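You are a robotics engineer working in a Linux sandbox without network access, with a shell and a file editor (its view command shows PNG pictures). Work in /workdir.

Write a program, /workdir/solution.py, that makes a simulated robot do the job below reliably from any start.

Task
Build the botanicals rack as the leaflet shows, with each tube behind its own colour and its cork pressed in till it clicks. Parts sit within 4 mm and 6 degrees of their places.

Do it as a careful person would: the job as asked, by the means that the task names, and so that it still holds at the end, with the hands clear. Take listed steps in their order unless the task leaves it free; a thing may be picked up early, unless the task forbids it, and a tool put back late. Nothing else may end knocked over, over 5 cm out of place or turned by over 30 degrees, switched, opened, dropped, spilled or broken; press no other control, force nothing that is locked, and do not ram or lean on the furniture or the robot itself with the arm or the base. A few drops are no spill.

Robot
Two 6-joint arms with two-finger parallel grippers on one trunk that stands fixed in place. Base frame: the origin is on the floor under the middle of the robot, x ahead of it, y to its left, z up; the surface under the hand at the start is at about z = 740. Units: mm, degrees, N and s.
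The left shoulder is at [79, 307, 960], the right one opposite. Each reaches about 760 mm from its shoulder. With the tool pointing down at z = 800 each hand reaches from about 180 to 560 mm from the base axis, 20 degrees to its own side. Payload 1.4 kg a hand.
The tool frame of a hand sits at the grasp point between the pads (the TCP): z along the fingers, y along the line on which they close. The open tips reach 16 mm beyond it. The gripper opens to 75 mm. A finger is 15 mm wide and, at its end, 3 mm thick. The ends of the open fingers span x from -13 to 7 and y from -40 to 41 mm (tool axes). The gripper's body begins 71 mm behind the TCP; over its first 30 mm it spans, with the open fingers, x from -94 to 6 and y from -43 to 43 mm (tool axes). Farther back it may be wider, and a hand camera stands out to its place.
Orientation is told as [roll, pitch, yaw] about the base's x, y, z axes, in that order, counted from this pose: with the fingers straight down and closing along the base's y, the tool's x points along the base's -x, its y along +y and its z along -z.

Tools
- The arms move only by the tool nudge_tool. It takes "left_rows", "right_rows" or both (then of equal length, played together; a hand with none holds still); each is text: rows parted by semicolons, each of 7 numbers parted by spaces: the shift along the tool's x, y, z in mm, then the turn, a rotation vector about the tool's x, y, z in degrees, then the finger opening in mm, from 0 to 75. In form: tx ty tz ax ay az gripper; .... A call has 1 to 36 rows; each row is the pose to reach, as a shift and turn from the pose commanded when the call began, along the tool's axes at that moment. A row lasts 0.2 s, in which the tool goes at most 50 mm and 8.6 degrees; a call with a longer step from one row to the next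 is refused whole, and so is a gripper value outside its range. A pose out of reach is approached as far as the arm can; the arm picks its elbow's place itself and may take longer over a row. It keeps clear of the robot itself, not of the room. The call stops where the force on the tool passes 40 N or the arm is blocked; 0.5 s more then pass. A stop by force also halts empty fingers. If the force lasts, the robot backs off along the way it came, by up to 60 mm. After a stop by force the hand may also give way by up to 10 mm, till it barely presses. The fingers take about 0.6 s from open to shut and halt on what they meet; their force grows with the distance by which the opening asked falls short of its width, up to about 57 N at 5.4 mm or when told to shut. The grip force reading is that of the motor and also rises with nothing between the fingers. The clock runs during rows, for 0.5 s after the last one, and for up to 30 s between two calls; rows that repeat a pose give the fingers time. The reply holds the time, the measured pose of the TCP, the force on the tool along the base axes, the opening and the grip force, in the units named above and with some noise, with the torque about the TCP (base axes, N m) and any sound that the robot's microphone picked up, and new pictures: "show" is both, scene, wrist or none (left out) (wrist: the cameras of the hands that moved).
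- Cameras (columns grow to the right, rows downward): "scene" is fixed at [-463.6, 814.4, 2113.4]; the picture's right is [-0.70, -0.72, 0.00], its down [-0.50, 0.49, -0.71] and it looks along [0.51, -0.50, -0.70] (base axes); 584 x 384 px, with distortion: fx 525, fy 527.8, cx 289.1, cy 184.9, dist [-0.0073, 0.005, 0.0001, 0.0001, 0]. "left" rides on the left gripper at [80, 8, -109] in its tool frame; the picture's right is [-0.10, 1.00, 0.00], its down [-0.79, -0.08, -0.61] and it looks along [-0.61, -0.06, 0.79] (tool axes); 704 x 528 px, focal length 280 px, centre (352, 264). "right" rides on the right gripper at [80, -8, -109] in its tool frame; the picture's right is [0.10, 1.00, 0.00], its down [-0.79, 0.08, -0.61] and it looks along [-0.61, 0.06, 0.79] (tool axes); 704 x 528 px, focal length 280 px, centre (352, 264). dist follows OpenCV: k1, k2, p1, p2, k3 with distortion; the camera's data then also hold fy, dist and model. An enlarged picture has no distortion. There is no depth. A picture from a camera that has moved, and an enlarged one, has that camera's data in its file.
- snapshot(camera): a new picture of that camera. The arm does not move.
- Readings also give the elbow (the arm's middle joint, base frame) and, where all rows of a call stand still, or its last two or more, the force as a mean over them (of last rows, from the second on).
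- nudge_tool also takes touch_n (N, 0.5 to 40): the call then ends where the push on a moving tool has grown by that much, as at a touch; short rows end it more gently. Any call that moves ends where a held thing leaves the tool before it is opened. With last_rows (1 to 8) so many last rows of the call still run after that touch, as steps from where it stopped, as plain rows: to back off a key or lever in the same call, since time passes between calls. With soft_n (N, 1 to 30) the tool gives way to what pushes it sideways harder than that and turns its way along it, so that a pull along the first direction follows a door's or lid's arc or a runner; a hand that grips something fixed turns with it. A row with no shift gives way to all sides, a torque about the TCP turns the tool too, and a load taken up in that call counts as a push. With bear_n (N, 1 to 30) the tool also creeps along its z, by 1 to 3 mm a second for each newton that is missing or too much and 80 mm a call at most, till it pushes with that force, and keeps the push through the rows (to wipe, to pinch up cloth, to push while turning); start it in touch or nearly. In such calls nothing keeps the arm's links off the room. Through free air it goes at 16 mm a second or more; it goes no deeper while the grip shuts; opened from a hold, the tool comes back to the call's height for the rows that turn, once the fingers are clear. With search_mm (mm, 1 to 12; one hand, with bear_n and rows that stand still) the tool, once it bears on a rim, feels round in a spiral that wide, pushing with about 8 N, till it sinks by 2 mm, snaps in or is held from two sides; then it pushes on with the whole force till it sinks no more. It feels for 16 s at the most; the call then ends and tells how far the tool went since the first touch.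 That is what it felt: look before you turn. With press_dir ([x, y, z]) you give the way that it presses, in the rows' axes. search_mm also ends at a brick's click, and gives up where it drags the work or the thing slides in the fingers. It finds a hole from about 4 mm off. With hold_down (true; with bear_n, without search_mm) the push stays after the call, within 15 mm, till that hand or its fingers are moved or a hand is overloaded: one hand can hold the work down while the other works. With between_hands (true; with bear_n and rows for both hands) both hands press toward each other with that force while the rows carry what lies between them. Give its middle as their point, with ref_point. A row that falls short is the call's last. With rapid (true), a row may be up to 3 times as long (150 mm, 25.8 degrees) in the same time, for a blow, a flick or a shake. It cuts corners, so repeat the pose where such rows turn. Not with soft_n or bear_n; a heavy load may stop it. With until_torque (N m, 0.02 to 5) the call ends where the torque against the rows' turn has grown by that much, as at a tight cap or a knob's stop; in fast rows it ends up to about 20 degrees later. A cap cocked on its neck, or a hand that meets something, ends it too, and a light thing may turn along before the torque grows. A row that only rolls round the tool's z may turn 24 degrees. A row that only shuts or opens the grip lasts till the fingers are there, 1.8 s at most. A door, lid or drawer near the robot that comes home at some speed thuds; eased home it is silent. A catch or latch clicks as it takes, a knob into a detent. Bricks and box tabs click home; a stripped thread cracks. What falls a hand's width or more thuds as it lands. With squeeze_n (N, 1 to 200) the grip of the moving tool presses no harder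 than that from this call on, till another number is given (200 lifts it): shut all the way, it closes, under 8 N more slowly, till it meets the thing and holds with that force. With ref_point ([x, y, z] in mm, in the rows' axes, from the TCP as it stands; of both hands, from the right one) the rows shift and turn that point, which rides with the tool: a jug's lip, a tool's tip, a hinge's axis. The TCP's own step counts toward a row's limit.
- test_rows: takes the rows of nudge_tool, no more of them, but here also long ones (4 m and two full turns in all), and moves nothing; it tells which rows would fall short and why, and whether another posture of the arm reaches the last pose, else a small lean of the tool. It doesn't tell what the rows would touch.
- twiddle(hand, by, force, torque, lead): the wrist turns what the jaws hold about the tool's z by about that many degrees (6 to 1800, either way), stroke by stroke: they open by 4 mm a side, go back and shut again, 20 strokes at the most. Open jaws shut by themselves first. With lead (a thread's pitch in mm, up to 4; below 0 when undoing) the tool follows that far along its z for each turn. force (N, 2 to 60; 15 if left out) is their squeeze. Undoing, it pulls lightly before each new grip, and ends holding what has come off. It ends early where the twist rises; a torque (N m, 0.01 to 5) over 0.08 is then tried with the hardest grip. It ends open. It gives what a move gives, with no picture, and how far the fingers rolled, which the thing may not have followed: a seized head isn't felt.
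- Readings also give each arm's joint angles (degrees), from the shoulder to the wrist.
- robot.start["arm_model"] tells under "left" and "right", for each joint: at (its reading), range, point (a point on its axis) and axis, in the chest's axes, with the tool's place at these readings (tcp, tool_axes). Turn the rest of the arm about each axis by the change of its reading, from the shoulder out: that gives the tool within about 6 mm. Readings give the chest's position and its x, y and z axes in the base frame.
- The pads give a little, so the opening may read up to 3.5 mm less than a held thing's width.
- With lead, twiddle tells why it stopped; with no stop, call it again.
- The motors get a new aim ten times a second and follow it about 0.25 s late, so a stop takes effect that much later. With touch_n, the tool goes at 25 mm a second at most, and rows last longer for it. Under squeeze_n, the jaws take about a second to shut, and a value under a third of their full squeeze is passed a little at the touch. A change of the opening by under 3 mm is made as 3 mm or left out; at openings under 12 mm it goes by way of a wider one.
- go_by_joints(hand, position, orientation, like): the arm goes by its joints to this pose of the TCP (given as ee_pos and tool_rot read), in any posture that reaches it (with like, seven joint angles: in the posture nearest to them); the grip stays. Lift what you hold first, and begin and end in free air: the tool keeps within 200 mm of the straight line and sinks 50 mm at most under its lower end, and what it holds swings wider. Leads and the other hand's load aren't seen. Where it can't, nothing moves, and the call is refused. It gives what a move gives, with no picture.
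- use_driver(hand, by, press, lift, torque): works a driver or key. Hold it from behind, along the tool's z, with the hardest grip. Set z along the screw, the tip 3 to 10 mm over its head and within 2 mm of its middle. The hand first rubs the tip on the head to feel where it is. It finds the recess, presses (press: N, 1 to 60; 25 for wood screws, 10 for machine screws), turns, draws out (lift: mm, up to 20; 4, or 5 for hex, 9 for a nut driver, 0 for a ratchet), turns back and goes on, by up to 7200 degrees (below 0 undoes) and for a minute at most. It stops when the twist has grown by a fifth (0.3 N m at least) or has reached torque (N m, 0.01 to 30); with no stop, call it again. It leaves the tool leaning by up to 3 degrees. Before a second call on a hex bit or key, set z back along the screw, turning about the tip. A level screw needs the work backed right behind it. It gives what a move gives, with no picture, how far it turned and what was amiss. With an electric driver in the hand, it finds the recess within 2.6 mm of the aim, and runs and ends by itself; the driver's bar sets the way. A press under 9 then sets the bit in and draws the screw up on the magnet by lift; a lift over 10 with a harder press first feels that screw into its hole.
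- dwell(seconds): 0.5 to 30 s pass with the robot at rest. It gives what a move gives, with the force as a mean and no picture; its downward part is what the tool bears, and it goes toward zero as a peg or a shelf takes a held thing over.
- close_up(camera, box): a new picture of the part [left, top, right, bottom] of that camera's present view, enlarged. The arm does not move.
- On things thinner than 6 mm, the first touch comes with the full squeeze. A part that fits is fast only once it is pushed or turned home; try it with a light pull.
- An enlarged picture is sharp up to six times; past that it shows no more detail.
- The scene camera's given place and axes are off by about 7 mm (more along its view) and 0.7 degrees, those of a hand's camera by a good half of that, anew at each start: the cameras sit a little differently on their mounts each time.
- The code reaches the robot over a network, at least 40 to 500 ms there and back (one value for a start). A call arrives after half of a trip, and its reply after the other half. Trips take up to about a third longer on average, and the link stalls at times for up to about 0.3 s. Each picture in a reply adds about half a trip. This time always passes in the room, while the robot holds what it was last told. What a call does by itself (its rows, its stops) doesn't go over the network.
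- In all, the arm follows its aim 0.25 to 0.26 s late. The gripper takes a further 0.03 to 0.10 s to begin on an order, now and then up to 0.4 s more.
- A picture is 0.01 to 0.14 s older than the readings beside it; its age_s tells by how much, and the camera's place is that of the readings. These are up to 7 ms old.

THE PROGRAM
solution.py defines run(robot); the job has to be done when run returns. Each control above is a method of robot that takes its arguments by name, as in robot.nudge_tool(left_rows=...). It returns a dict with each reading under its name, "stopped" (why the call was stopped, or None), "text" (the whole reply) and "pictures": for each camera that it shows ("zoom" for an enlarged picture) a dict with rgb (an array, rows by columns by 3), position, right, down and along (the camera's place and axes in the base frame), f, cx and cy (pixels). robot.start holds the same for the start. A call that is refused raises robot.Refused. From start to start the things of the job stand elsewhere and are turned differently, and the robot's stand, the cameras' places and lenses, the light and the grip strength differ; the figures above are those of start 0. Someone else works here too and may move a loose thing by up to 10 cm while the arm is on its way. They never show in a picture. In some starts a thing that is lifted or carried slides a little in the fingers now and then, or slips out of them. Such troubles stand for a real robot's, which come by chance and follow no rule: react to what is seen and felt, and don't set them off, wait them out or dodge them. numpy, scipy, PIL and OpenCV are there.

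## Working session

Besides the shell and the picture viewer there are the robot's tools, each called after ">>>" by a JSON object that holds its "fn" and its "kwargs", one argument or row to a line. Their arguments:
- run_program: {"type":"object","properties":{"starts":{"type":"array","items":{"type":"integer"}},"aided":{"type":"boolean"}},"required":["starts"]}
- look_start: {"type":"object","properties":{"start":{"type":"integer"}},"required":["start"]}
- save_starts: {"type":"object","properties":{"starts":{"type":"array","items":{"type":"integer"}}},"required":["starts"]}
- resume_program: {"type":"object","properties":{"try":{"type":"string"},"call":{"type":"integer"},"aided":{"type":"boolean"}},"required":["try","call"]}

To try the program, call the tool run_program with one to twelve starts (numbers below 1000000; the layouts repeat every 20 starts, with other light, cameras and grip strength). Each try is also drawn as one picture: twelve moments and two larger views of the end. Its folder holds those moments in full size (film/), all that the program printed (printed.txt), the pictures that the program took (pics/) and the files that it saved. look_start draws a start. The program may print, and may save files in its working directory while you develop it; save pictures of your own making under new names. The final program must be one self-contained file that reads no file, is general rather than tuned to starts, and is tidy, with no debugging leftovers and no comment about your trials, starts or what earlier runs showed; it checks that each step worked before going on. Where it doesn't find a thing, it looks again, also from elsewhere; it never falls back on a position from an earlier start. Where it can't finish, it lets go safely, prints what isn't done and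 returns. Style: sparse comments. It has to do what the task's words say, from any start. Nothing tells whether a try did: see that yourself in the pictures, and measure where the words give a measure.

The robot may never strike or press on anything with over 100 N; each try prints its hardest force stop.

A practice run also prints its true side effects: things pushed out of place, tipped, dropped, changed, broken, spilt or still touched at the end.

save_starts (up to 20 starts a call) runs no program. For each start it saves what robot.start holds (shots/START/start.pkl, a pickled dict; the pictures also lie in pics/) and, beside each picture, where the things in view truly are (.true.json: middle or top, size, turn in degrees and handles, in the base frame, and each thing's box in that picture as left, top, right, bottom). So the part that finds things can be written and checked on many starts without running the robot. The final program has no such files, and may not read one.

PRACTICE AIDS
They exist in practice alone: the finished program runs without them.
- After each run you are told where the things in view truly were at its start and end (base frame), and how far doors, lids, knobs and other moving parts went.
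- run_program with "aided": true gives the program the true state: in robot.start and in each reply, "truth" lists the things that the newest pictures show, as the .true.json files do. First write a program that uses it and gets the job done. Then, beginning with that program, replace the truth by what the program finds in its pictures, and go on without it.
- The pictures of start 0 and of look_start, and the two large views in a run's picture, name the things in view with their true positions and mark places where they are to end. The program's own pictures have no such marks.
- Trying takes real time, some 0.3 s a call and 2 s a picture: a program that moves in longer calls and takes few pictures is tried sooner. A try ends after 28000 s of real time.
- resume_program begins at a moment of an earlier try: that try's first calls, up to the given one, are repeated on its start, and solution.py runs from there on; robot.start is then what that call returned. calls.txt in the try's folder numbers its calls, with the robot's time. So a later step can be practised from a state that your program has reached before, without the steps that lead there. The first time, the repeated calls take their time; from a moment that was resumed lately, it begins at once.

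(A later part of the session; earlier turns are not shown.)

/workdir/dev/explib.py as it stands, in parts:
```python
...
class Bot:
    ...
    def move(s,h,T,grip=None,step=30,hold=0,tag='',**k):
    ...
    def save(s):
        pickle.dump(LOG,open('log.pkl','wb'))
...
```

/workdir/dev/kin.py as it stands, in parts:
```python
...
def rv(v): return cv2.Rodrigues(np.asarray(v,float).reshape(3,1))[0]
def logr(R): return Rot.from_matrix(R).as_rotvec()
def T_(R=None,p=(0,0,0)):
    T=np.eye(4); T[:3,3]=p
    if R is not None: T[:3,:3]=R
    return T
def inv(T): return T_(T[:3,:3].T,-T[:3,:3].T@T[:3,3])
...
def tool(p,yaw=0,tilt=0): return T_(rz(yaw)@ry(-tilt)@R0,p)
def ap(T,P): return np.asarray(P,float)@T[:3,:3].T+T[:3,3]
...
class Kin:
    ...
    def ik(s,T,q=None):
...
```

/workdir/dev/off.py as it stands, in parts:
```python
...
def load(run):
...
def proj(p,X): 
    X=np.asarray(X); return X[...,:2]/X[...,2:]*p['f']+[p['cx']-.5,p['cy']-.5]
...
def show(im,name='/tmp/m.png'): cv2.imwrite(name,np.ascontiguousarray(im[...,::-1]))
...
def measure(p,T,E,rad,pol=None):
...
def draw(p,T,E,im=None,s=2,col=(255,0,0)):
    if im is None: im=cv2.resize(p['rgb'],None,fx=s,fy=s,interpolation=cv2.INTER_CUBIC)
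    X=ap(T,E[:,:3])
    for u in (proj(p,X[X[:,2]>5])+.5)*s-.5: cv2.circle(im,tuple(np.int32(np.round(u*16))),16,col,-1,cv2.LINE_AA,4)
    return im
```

View /tmp/m.png

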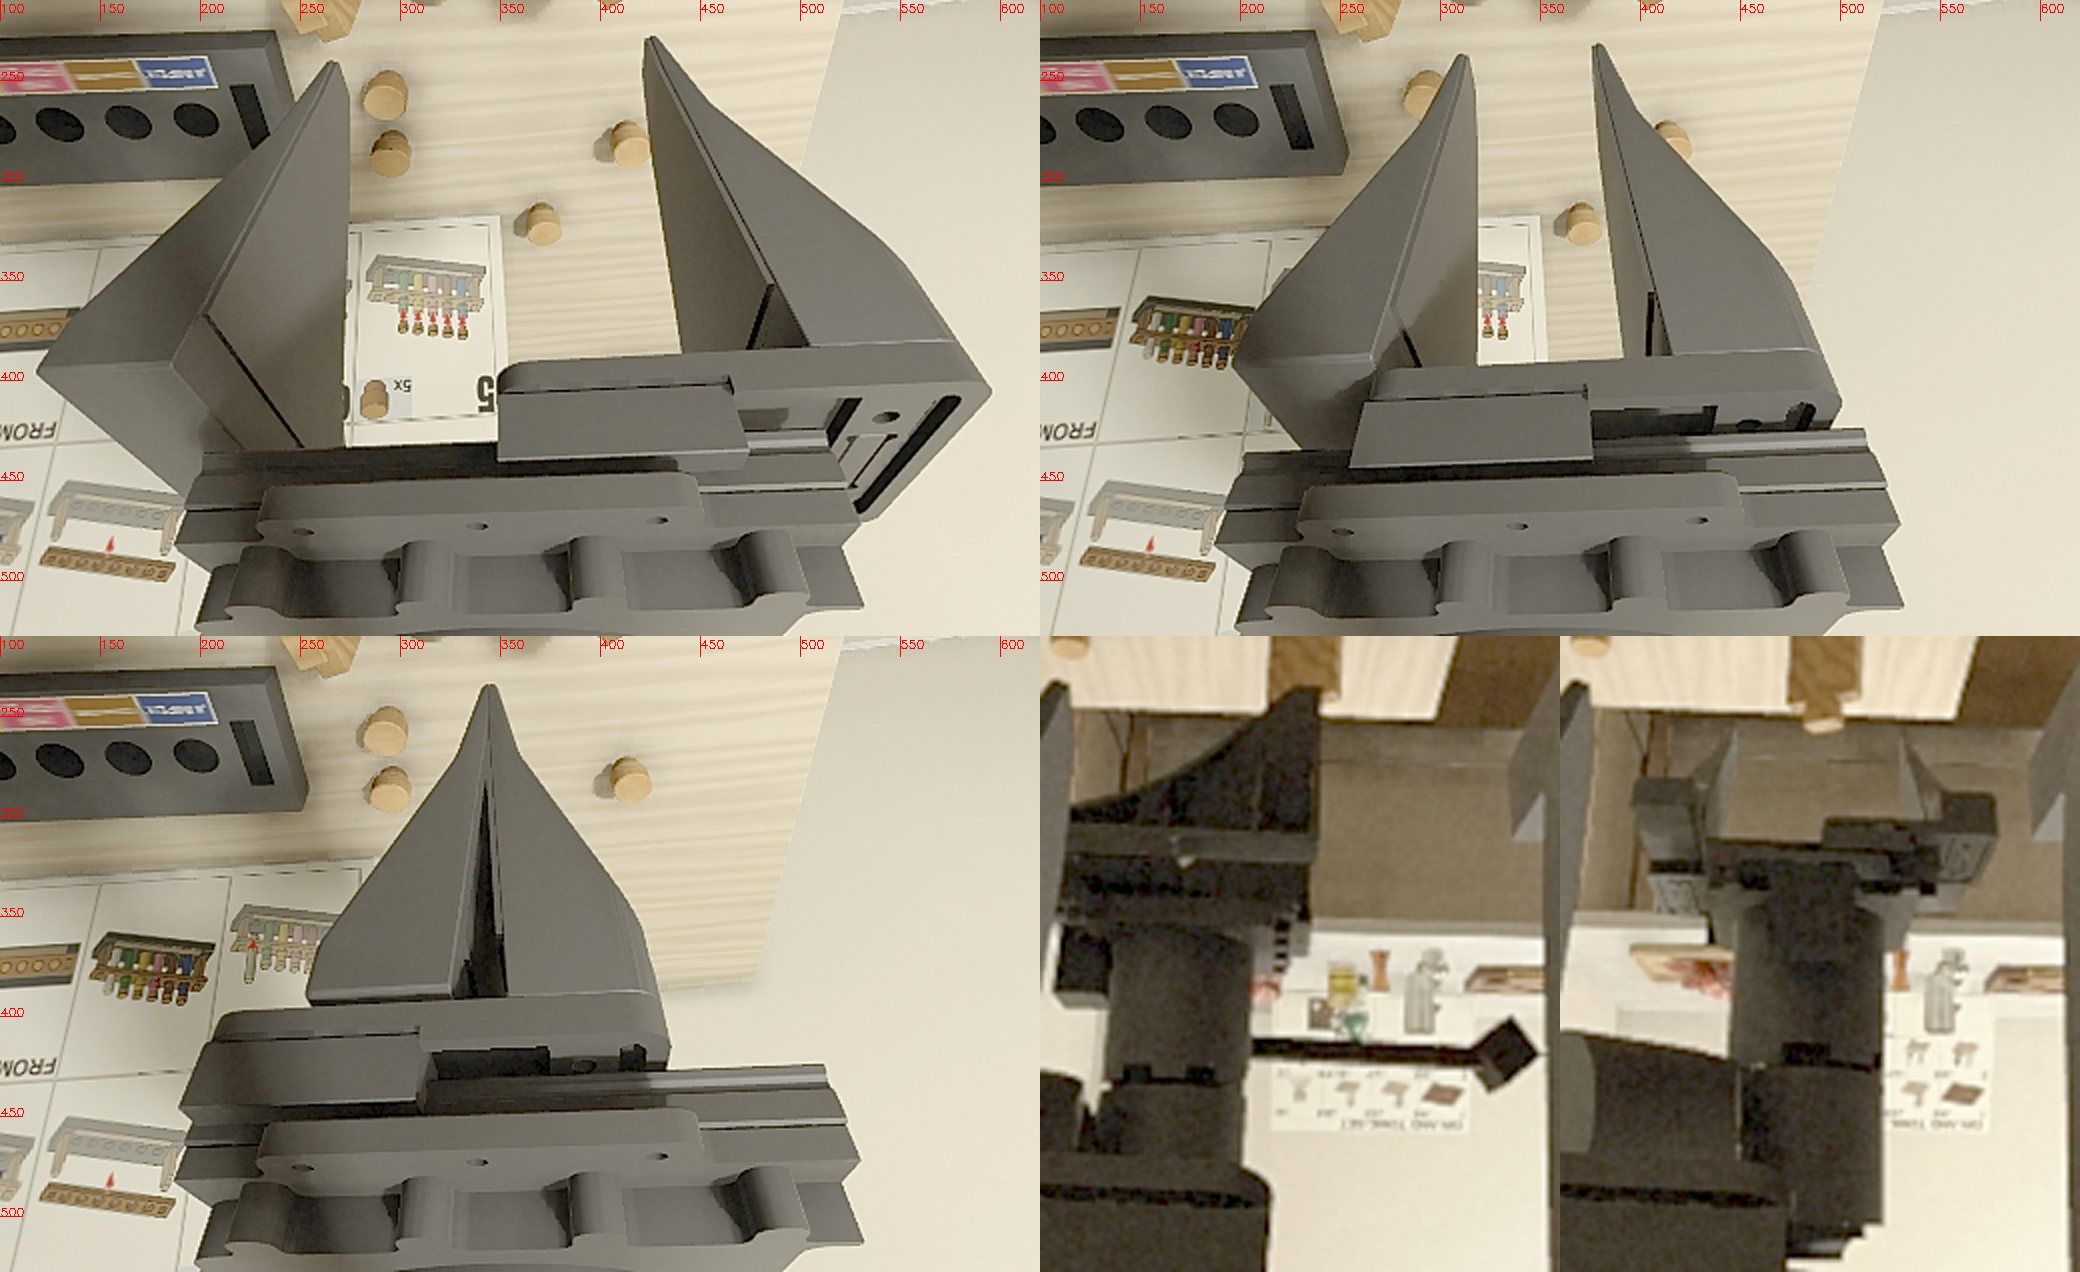

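```bash
cd /workdir/dev; cat > /tmp/t7.py <<'E'
import sys; sys.path.insert(0,'/workdir/dev')
from off import *
from scipy.optimize import least_squares
L,P=load('004')
W={w:[x for x in P if x['tag']=='nudge_tool:w%d'%w][0] for w in (75,60,45,30,20,10,0)}
Rm=rv(np.radians([-28.45,-31.38,91.77])); M=T_(Rm,[79.5,7.5,-109]); Mi=inv(M)
def tri(side,obs):
    f=lambda X:np.concatenate([proj(W[w],ap(Mi,X+[0,side*W[w]['w']/2,0]))-u for w,u in obs.items()])
    s=least_squares(f,[0,0,0.]); return s.x,abs(s.fun).max()
for n,side,obs in [('ltip',-1,{75:(266,240.5),30:(311,237),0:(343.5,234.3)}),('lout',-1,{75:(119,396),30:(196.5,391.5)}),('lin',-1,{75:(186,390),30:(265.5,388)}),
 ('rtip',1,{75:(426,228),30:(379,231.5),0:(346,234.3)}),('rsh',1,{75:(543,331),30:(474.5,344)}),('rout',1,{75:(595.5,405),30:(500,411)}),('rack',1,{75:(349,394),30:(268,396)}),('rknee',1,{75:(455,262),30:(398,264)}),('rpadend',1,{75:(484,352),30:(404,356)}),('lpadend',-1,{75:(202,367),30:(276,362)}),('rback',1,{75:(421.5,245),30:(377,248)}),('lback',-1,{75:(274,258),30:(317.5,255)})]:
    print(n,*tri(side,obs))
# silhouettes
def sil(p,v,u0,sg):
    g=cv2.GaussianBlur(p['rgb'].astype('f4').mean(2),(0,0),.6)
    u=np.arange(u0-4,u0+4,.1,dtype='f4')[None]; r=cv2.remap(g,u,np.full_like(u,v),cv2.INTER_CUBIC)[0]; d=(r[10:]-r[:-10])*sg; i=np.argmax(d); return u[0,i+5],d[i]
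A=[x for x in P if x['h']=='left' and not x['zoom'] and x['w']>74]
L2,P2=load('005'); A+=[x for x in P2 if x['h']=='left' and not x['zoom'] and x['w']>74]
im=np.percentile([x['rgb'].mean(2) for x in A],75,axis=0)
show(cv2.resize(np.dstack([im]*3).astype('u1')[200:],None,fx=2,fy=2))
E
python3 /tmp/t7.py
```

```text
ltip [10.15 -3.35  4.11] 0.8216061479866994
lout [  9.19 -27.18 -69.86] 0.24778307236522323
lin [  9.    -7.99 -69.4 ] 1.0725743921248068
rtip [ 9.69 -1.7   4.46] 0.909971758328652
rsh [ -2.32  26.18 -50.03] 4.47369363151239
rout [  5.46  22.07 -76.61] 0.8764140875091471
rack [  5.54 -37.9  -70.44] 1.021037160719743
rknee [  8.48   4.44 -20.33] 1.1778513417347085
rpadend [  7.92   0.72 -61.67] 0.27991456816204163
lpadend [  8.99  -6.67 -61.99] 0.3846359805227735
rback [-2.8  -2.41  8.83] 0.2875402989125746
lback [-1.68 -2.84  5.75] 0.23950074508218222
```

```bash
cd /workdir/dev; cat > /tmp/t8.py <<'E'
import sys; sys.path.insert(0,'/workdir/dev')
from off import *
from scipy.optimize import least_squares
L,P=load('004')
views=[(0,x) for x in P if x['tag'].startswith('nudge_tool:w') and x['w']>15]
MN={'left':T_(rv(np.radians([-28.45,-31.38,91.77])),[79.5,7.7,-109]),'right':T_(rv(np.radians([-30.57,-27.73,81.07])),[79.5,-7.7,-109])}
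cams=[MN['left']@np.eye(4)]; hands=['left']; cams[0][:3,3]+=[-4,2.5,11.5]
off=np.array([-4,2.5,11.5])
# chains: side, polarity, vertices
p0=[x for c,x in views if x['w']>74][0]
def onplane(uv,side,n,d):
    r=cams[0][:3,:3]@np.r_[(np.array(uv)-[351.5,263.5])/p0['f'],1]; o=cams[0][:3,3]-[0,side*37.45,0]
    return o+r*(d-o@n)/(r@n)
X=np.array([1,0,0]);Y=np.array([0,1,0])
ch=[(-1,1,[onplane(u,-1,X,5) for u in [(264.5,242),(256,253),(245,268),(200,313),(123,391)]]),
    (-1,-1,[onplane(u,-1,Y,0) for u in [(269,242),(274,257),(274.5,300),(274,350),(273,420)]]),
    (1,-1,[onplane(u,1,X,5) for u in [(429,229.5),(440,243),(455,262),(490,290),(540,328)]]),
    (1,1,[onplane(u,1,Y,0) for u in [(423,230),(421.5,245),(426,285),(432,330),(439,380)]])]
V=np.array([c[2] for c in ch]); V0=V.copy()
def model(V,w):
    E=[];pol=[]
    for (side,pl,_),v in zip(ch,V):
        for a,b,n in zip(v[:-1],v[1:],(3,4,6,6)):
            t=(np.arange(n)+.5)/n; u=(b-a)/np.linalg.norm(b-a)
            E.append(np.c_[a+t[:,None]*(b-a)+[0,side*w/2,0],np.tile(u,(n,1))]); pol+=[-pl]*n
    return np.vstack(E),np.array(pol)
import itertools
for s in range(20):
    d=pickle.load(open(f'/workdir/shots/{s}/start.pkl','rb'))
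    for h in ('left','right'):
        p=dict(d['pictures'][h],w=d[h+'_gripper_width'])
        g=np.log(cv2.GaussianBlur(p['rgb'].astype('f4').mean(2),(0,0),1.2)+10)
        E,pol=model(V,75); best=[]
        D=np.array(list(itertools.product(np.arange(-12,12.1,1),np.arange(-12,12.1,1),np.arange(-24,24.1,2))))
        Xc=ap(inv(MN[h]),E[:,:3]); uv=proj(p,Xc); t=proj(p,ap(inv(MN[h]),E[:,:3]+E[:,3:]))-uv; t/=np.linalg.norm(t,axis=1)[:,None]; n=np.c_[t[:,1],-t[:,0]]*pol[:,None]
        U=proj(p,Xc[None]-D[:,None]); a=(U+2*n).astype('f4'); b=(U-2*n).astype('f4')
        sc=np.clip(cv2.remap(g,a[...,0],a[...,1],1)-cv2.remap(g,b[...,0],b[...,1],1),-.3,.6).mean(1); i=sc.argmax()
        cams.append(MN[h]@T_(None,D[i])); hands.append(h); views.append((len(cams)-1,p))
for it in range(6):
    Ms=[]
    for c,p in views:
        E,pol=model(V,p['w']); Ms.append(measure(p,inv(cams[c]),E,3 if it<3 else 2,pol))
    def res(c,p,m,V,C):
        E,_=model(V,p['w']); return ((proj(p,ap(inv(C),E[:,:3]))-m[0])*m[1]).sum(1)*(m[2]>4)
    def cr(C,h): D=inv(MN[h])@C; return np.r_[np.degrees(logr(D[:3,:3]))/.5,D[:3,3]/[4,4,9]]*.25
    for c in range(len(cams)):
        f=lambda x:np.concatenate([res(c,p,m,V,cams[c]@T_(rv(x[:3]/100),x[3:])) for (k,p),m in zip(views,Ms) if k==c]+[cr(cams[c]@T_(rv(x[:3]/100),x[3:]),hands[c])])
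        x=least_squares(f,np.zeros(6),loss='soft_l1',f_scale=.3).x; cams[c]=cams[c]@T_(rv(x[:3]/100),x[3:])
    f=lambda x:np.concatenate([res(k,p,m,x.reshape(V.shape),cams[k]) for (k,p),m in zip(views,Ms)]+[(x-V0.ravel())*.1])
    s=least_squares(f,V.ravel(),loss='soft_l1',f_scale=.3,max_nfev=8); V=s.x.reshape(V.shape); print(np.percentile(abs(s.fun),[50,80,95]))
D=np.array([np.r_[np.degrees(logr((inv(MN[h])@C)[:3,:3])),(inv(MN[h])@C)[:3,3],C[:3,3]-MN[h][:3,3]] for C,h in zip(cams,hands)])
print(D[:8]);print(D[1::2].mean(0),D[1::2].std(0));print(D[2::2].mean(0),D[2::2].std(0),abs(D).max(0)); print(V)
pickle.dump((V,cams),open('/workdir/dev/fing.pkl','wb'))
o=[draw(p,inv(cams[c]),model(V,p['w'])[0],s=1)[180:460,100:620] for c,p in views[:2]+views[5:15]]
show(np.vstack([np.hstack(o[i:i+3]) for i in range(0,12,3)]))
E
time python3 /tmp/t8.py
```

```text
[0.14 0.39 1.17]
[0.1  0.27 1.15]
[0.09 0.27 1.64]
[0.08 0.24 0.92]
[0.08 0.23 1.  ]
[0.08 0.21 0.72]
[[ 0.29 -0.02 -0.56  3.2  -2.43 10.73 -4.94  2.73  9.97]
 [ 0.37 -1.29 -0.32  0.21  3.11 -3.01 -0.63  0.15 -4.28]
 [ 0.46 -0.79  0.27  1.71  0.22 -3.26  1.98  1.52 -2.72]
 [ 0.36 -0.37 -0.44  4.1  -2.43 10.97 -5.17  3.61 10.16]
 [ 0.52 -0.1   0.14  6.39  2.07 -0.48 -0.71  6.49 -1.64]
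 [-0.21 -0.59  0.07  7.5   1.3   2.06 -3.01  7.24  0.84]
 [ 0.15 -0.03 -0.43 -1.39  1.75  2.99 -3.34 -1.07  1.29]
 [-0.14 -0.74  0.33  4.04 -2.03  1.7   0.17  4.08  2.59]]
[ 0.21 -0.85 -0.12  2.69  0.05  3.92 -2.69  2.44  3.07] [0.28 0.25 0.26 2.44 2.21 5.05 3.07 2.48 4.56]
[ 0.35 -0.75 -0.01  1.71  0.12  4.32 -2.55  1.97  3.34] [0.25 0.51 0.33 2.25 2.31 5.75 3.97 2.19 4.78] [ 0.81  2.28  0.74  7.5   4.98 14.43 10.36  7.24 12.98]
[[[   4.76   -2.85   14.86]
  [   4.44   -4.51    6.4 ]
  [   4.6    -7.03   -9.85]
  [   4.36  -20.07  -41.55]
  [  10.82  -34.93 -102.32]]

 [[   5.47   -0.29   16.94]
  [  -5.24    0.11   17.65]
  [ -19.2    -0.05    3.58]
  [ -36.82   -1.01  -16.53]
  [ -54.97   -2.16  -36.38]]

 [[   3.82    2.92   15.43]
  [   3.71    5.81    0.26]
  [   4.43    7.22   -9.77]
  [   4.31   14.14  -25.84]
  [   4.31   22.1   -44.65]]

 [[   2.54   -0.2    18.31]
  [  -6.94   -0.27   18.44]
  [ -19.49   -0.22    4.49]
  [ -33.86    0.81  -11.36]
  [ -46.71    1.73  -25.33]]]
real	0m35.311s
user	0m38.724s
sys	0m0.267s
```

View /tmp/m.png

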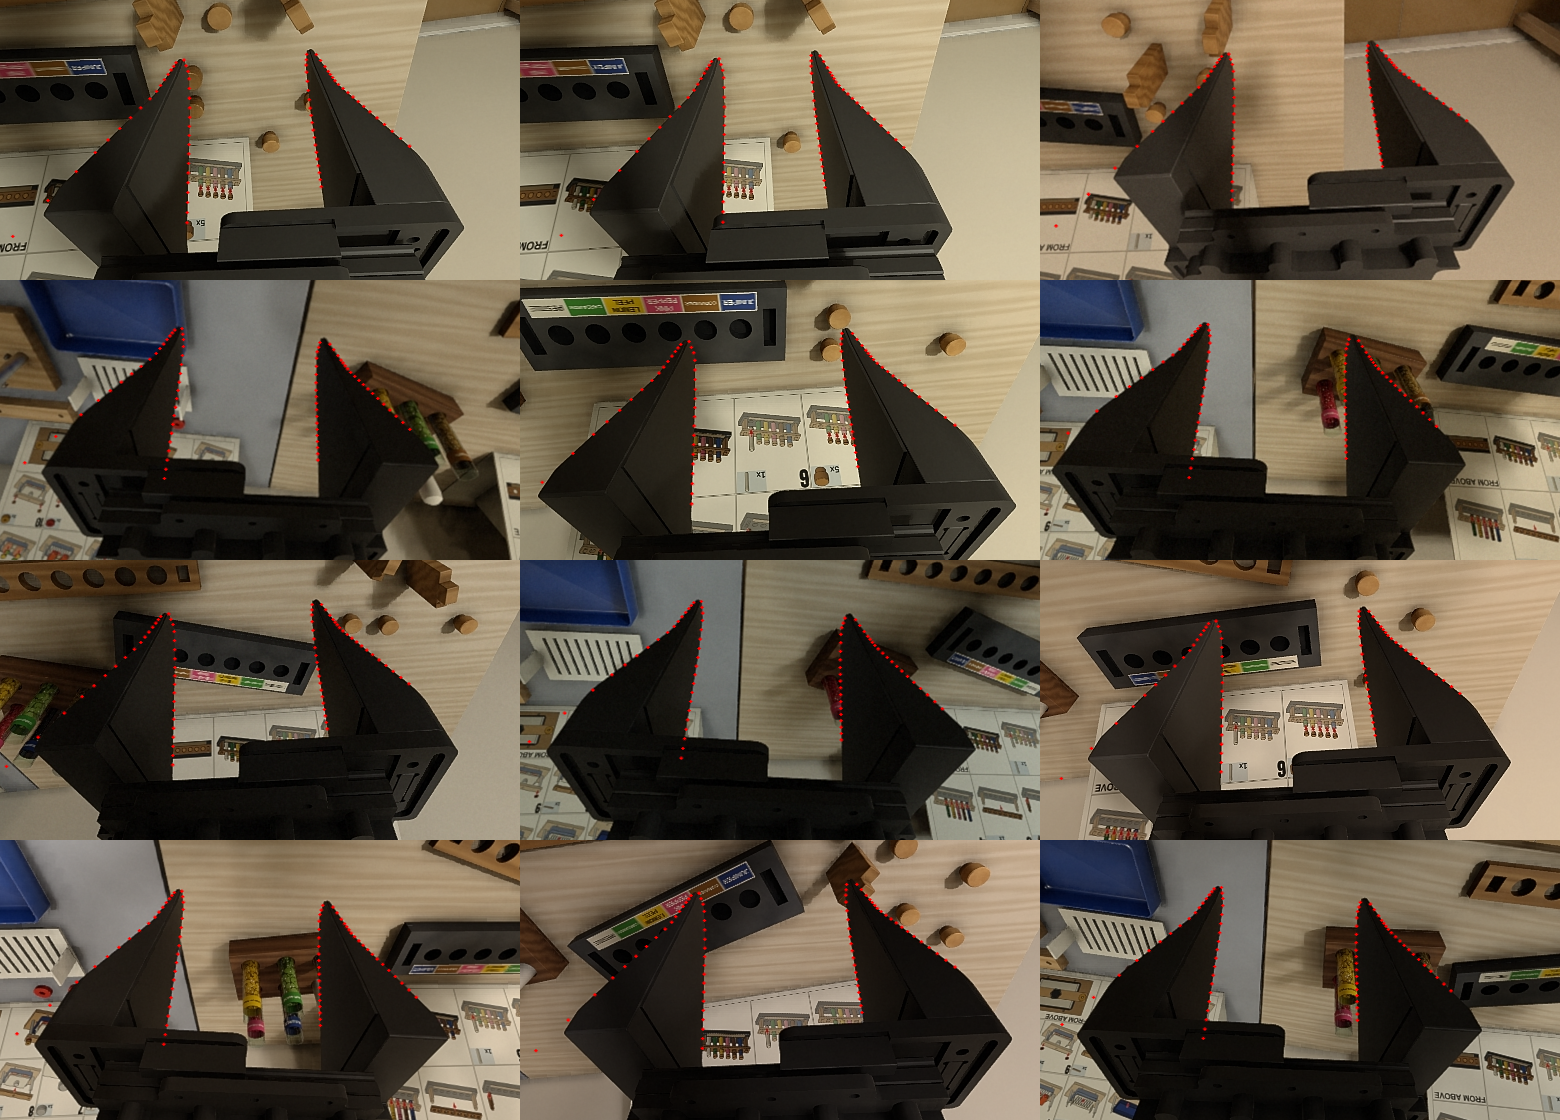

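```bash
cd /workdir/dev; cat > e3.py <<'E'
def run(robot):
    b=Bot(robot)
    tr=robot.start['truth']
    if isinstance(tr,dict): tr=tr['things']
    g=lambda n:[t for t in tr if n in t['name']]
    B=np.array(g('base')[0]['centre'])
    rng=np.random.default_rng(int(B[0]))
    b.move('right',tool([260,-420,1000],0,0)); b.move('left',tool([260,420,1000],0,0))
    for h,sg in (('left',1),('right',-1)):
        for i in range(20):
            while True:
                p=np.array([rng.uniform(B[0]-140,B[0]),B[1]+sg*rng.uniform(-120,150),rng.uniform(850 if h=='left' else 925,980)])
                az=np.degrees(np.arctan2(p[1]-sg*300,p[0]-60)); yaw=az+sg*rng.uniform(-40,50); tilt=rng.uniform(0,40)
                if p[1]*sg>B[1]*sg+60 or abs(yaw)>50 or p[1]<-120: p[2]=max(p[2],925)
                T=tool(p,yaw,tilt); q,e=b.K[h].ik(T,[0,30,80,60,90,0])
                c=ap(T,[80,0,-109]); x=ap(inv(T@T_(rv(np.radians([-29.5,-29.5,86])),[80,0,-109])),B)
                if e<1 and q[2]>25 and c[0]>215 and abs(q[3])<82 and abs(x[0]/x[2])<.8 and -.8<x[1]/x[2]<.05: break
            b.move(h,T,grip=[75,50,30,14][i%4],hold=1,show='wrist',tag=str(i))
        b.move(h,tool([260,sg*420,1000],0,0),grip=75)
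    b.save()
E
cat kin.py explib.py e3.py > ../solution.py
```

```text
(no output)
```

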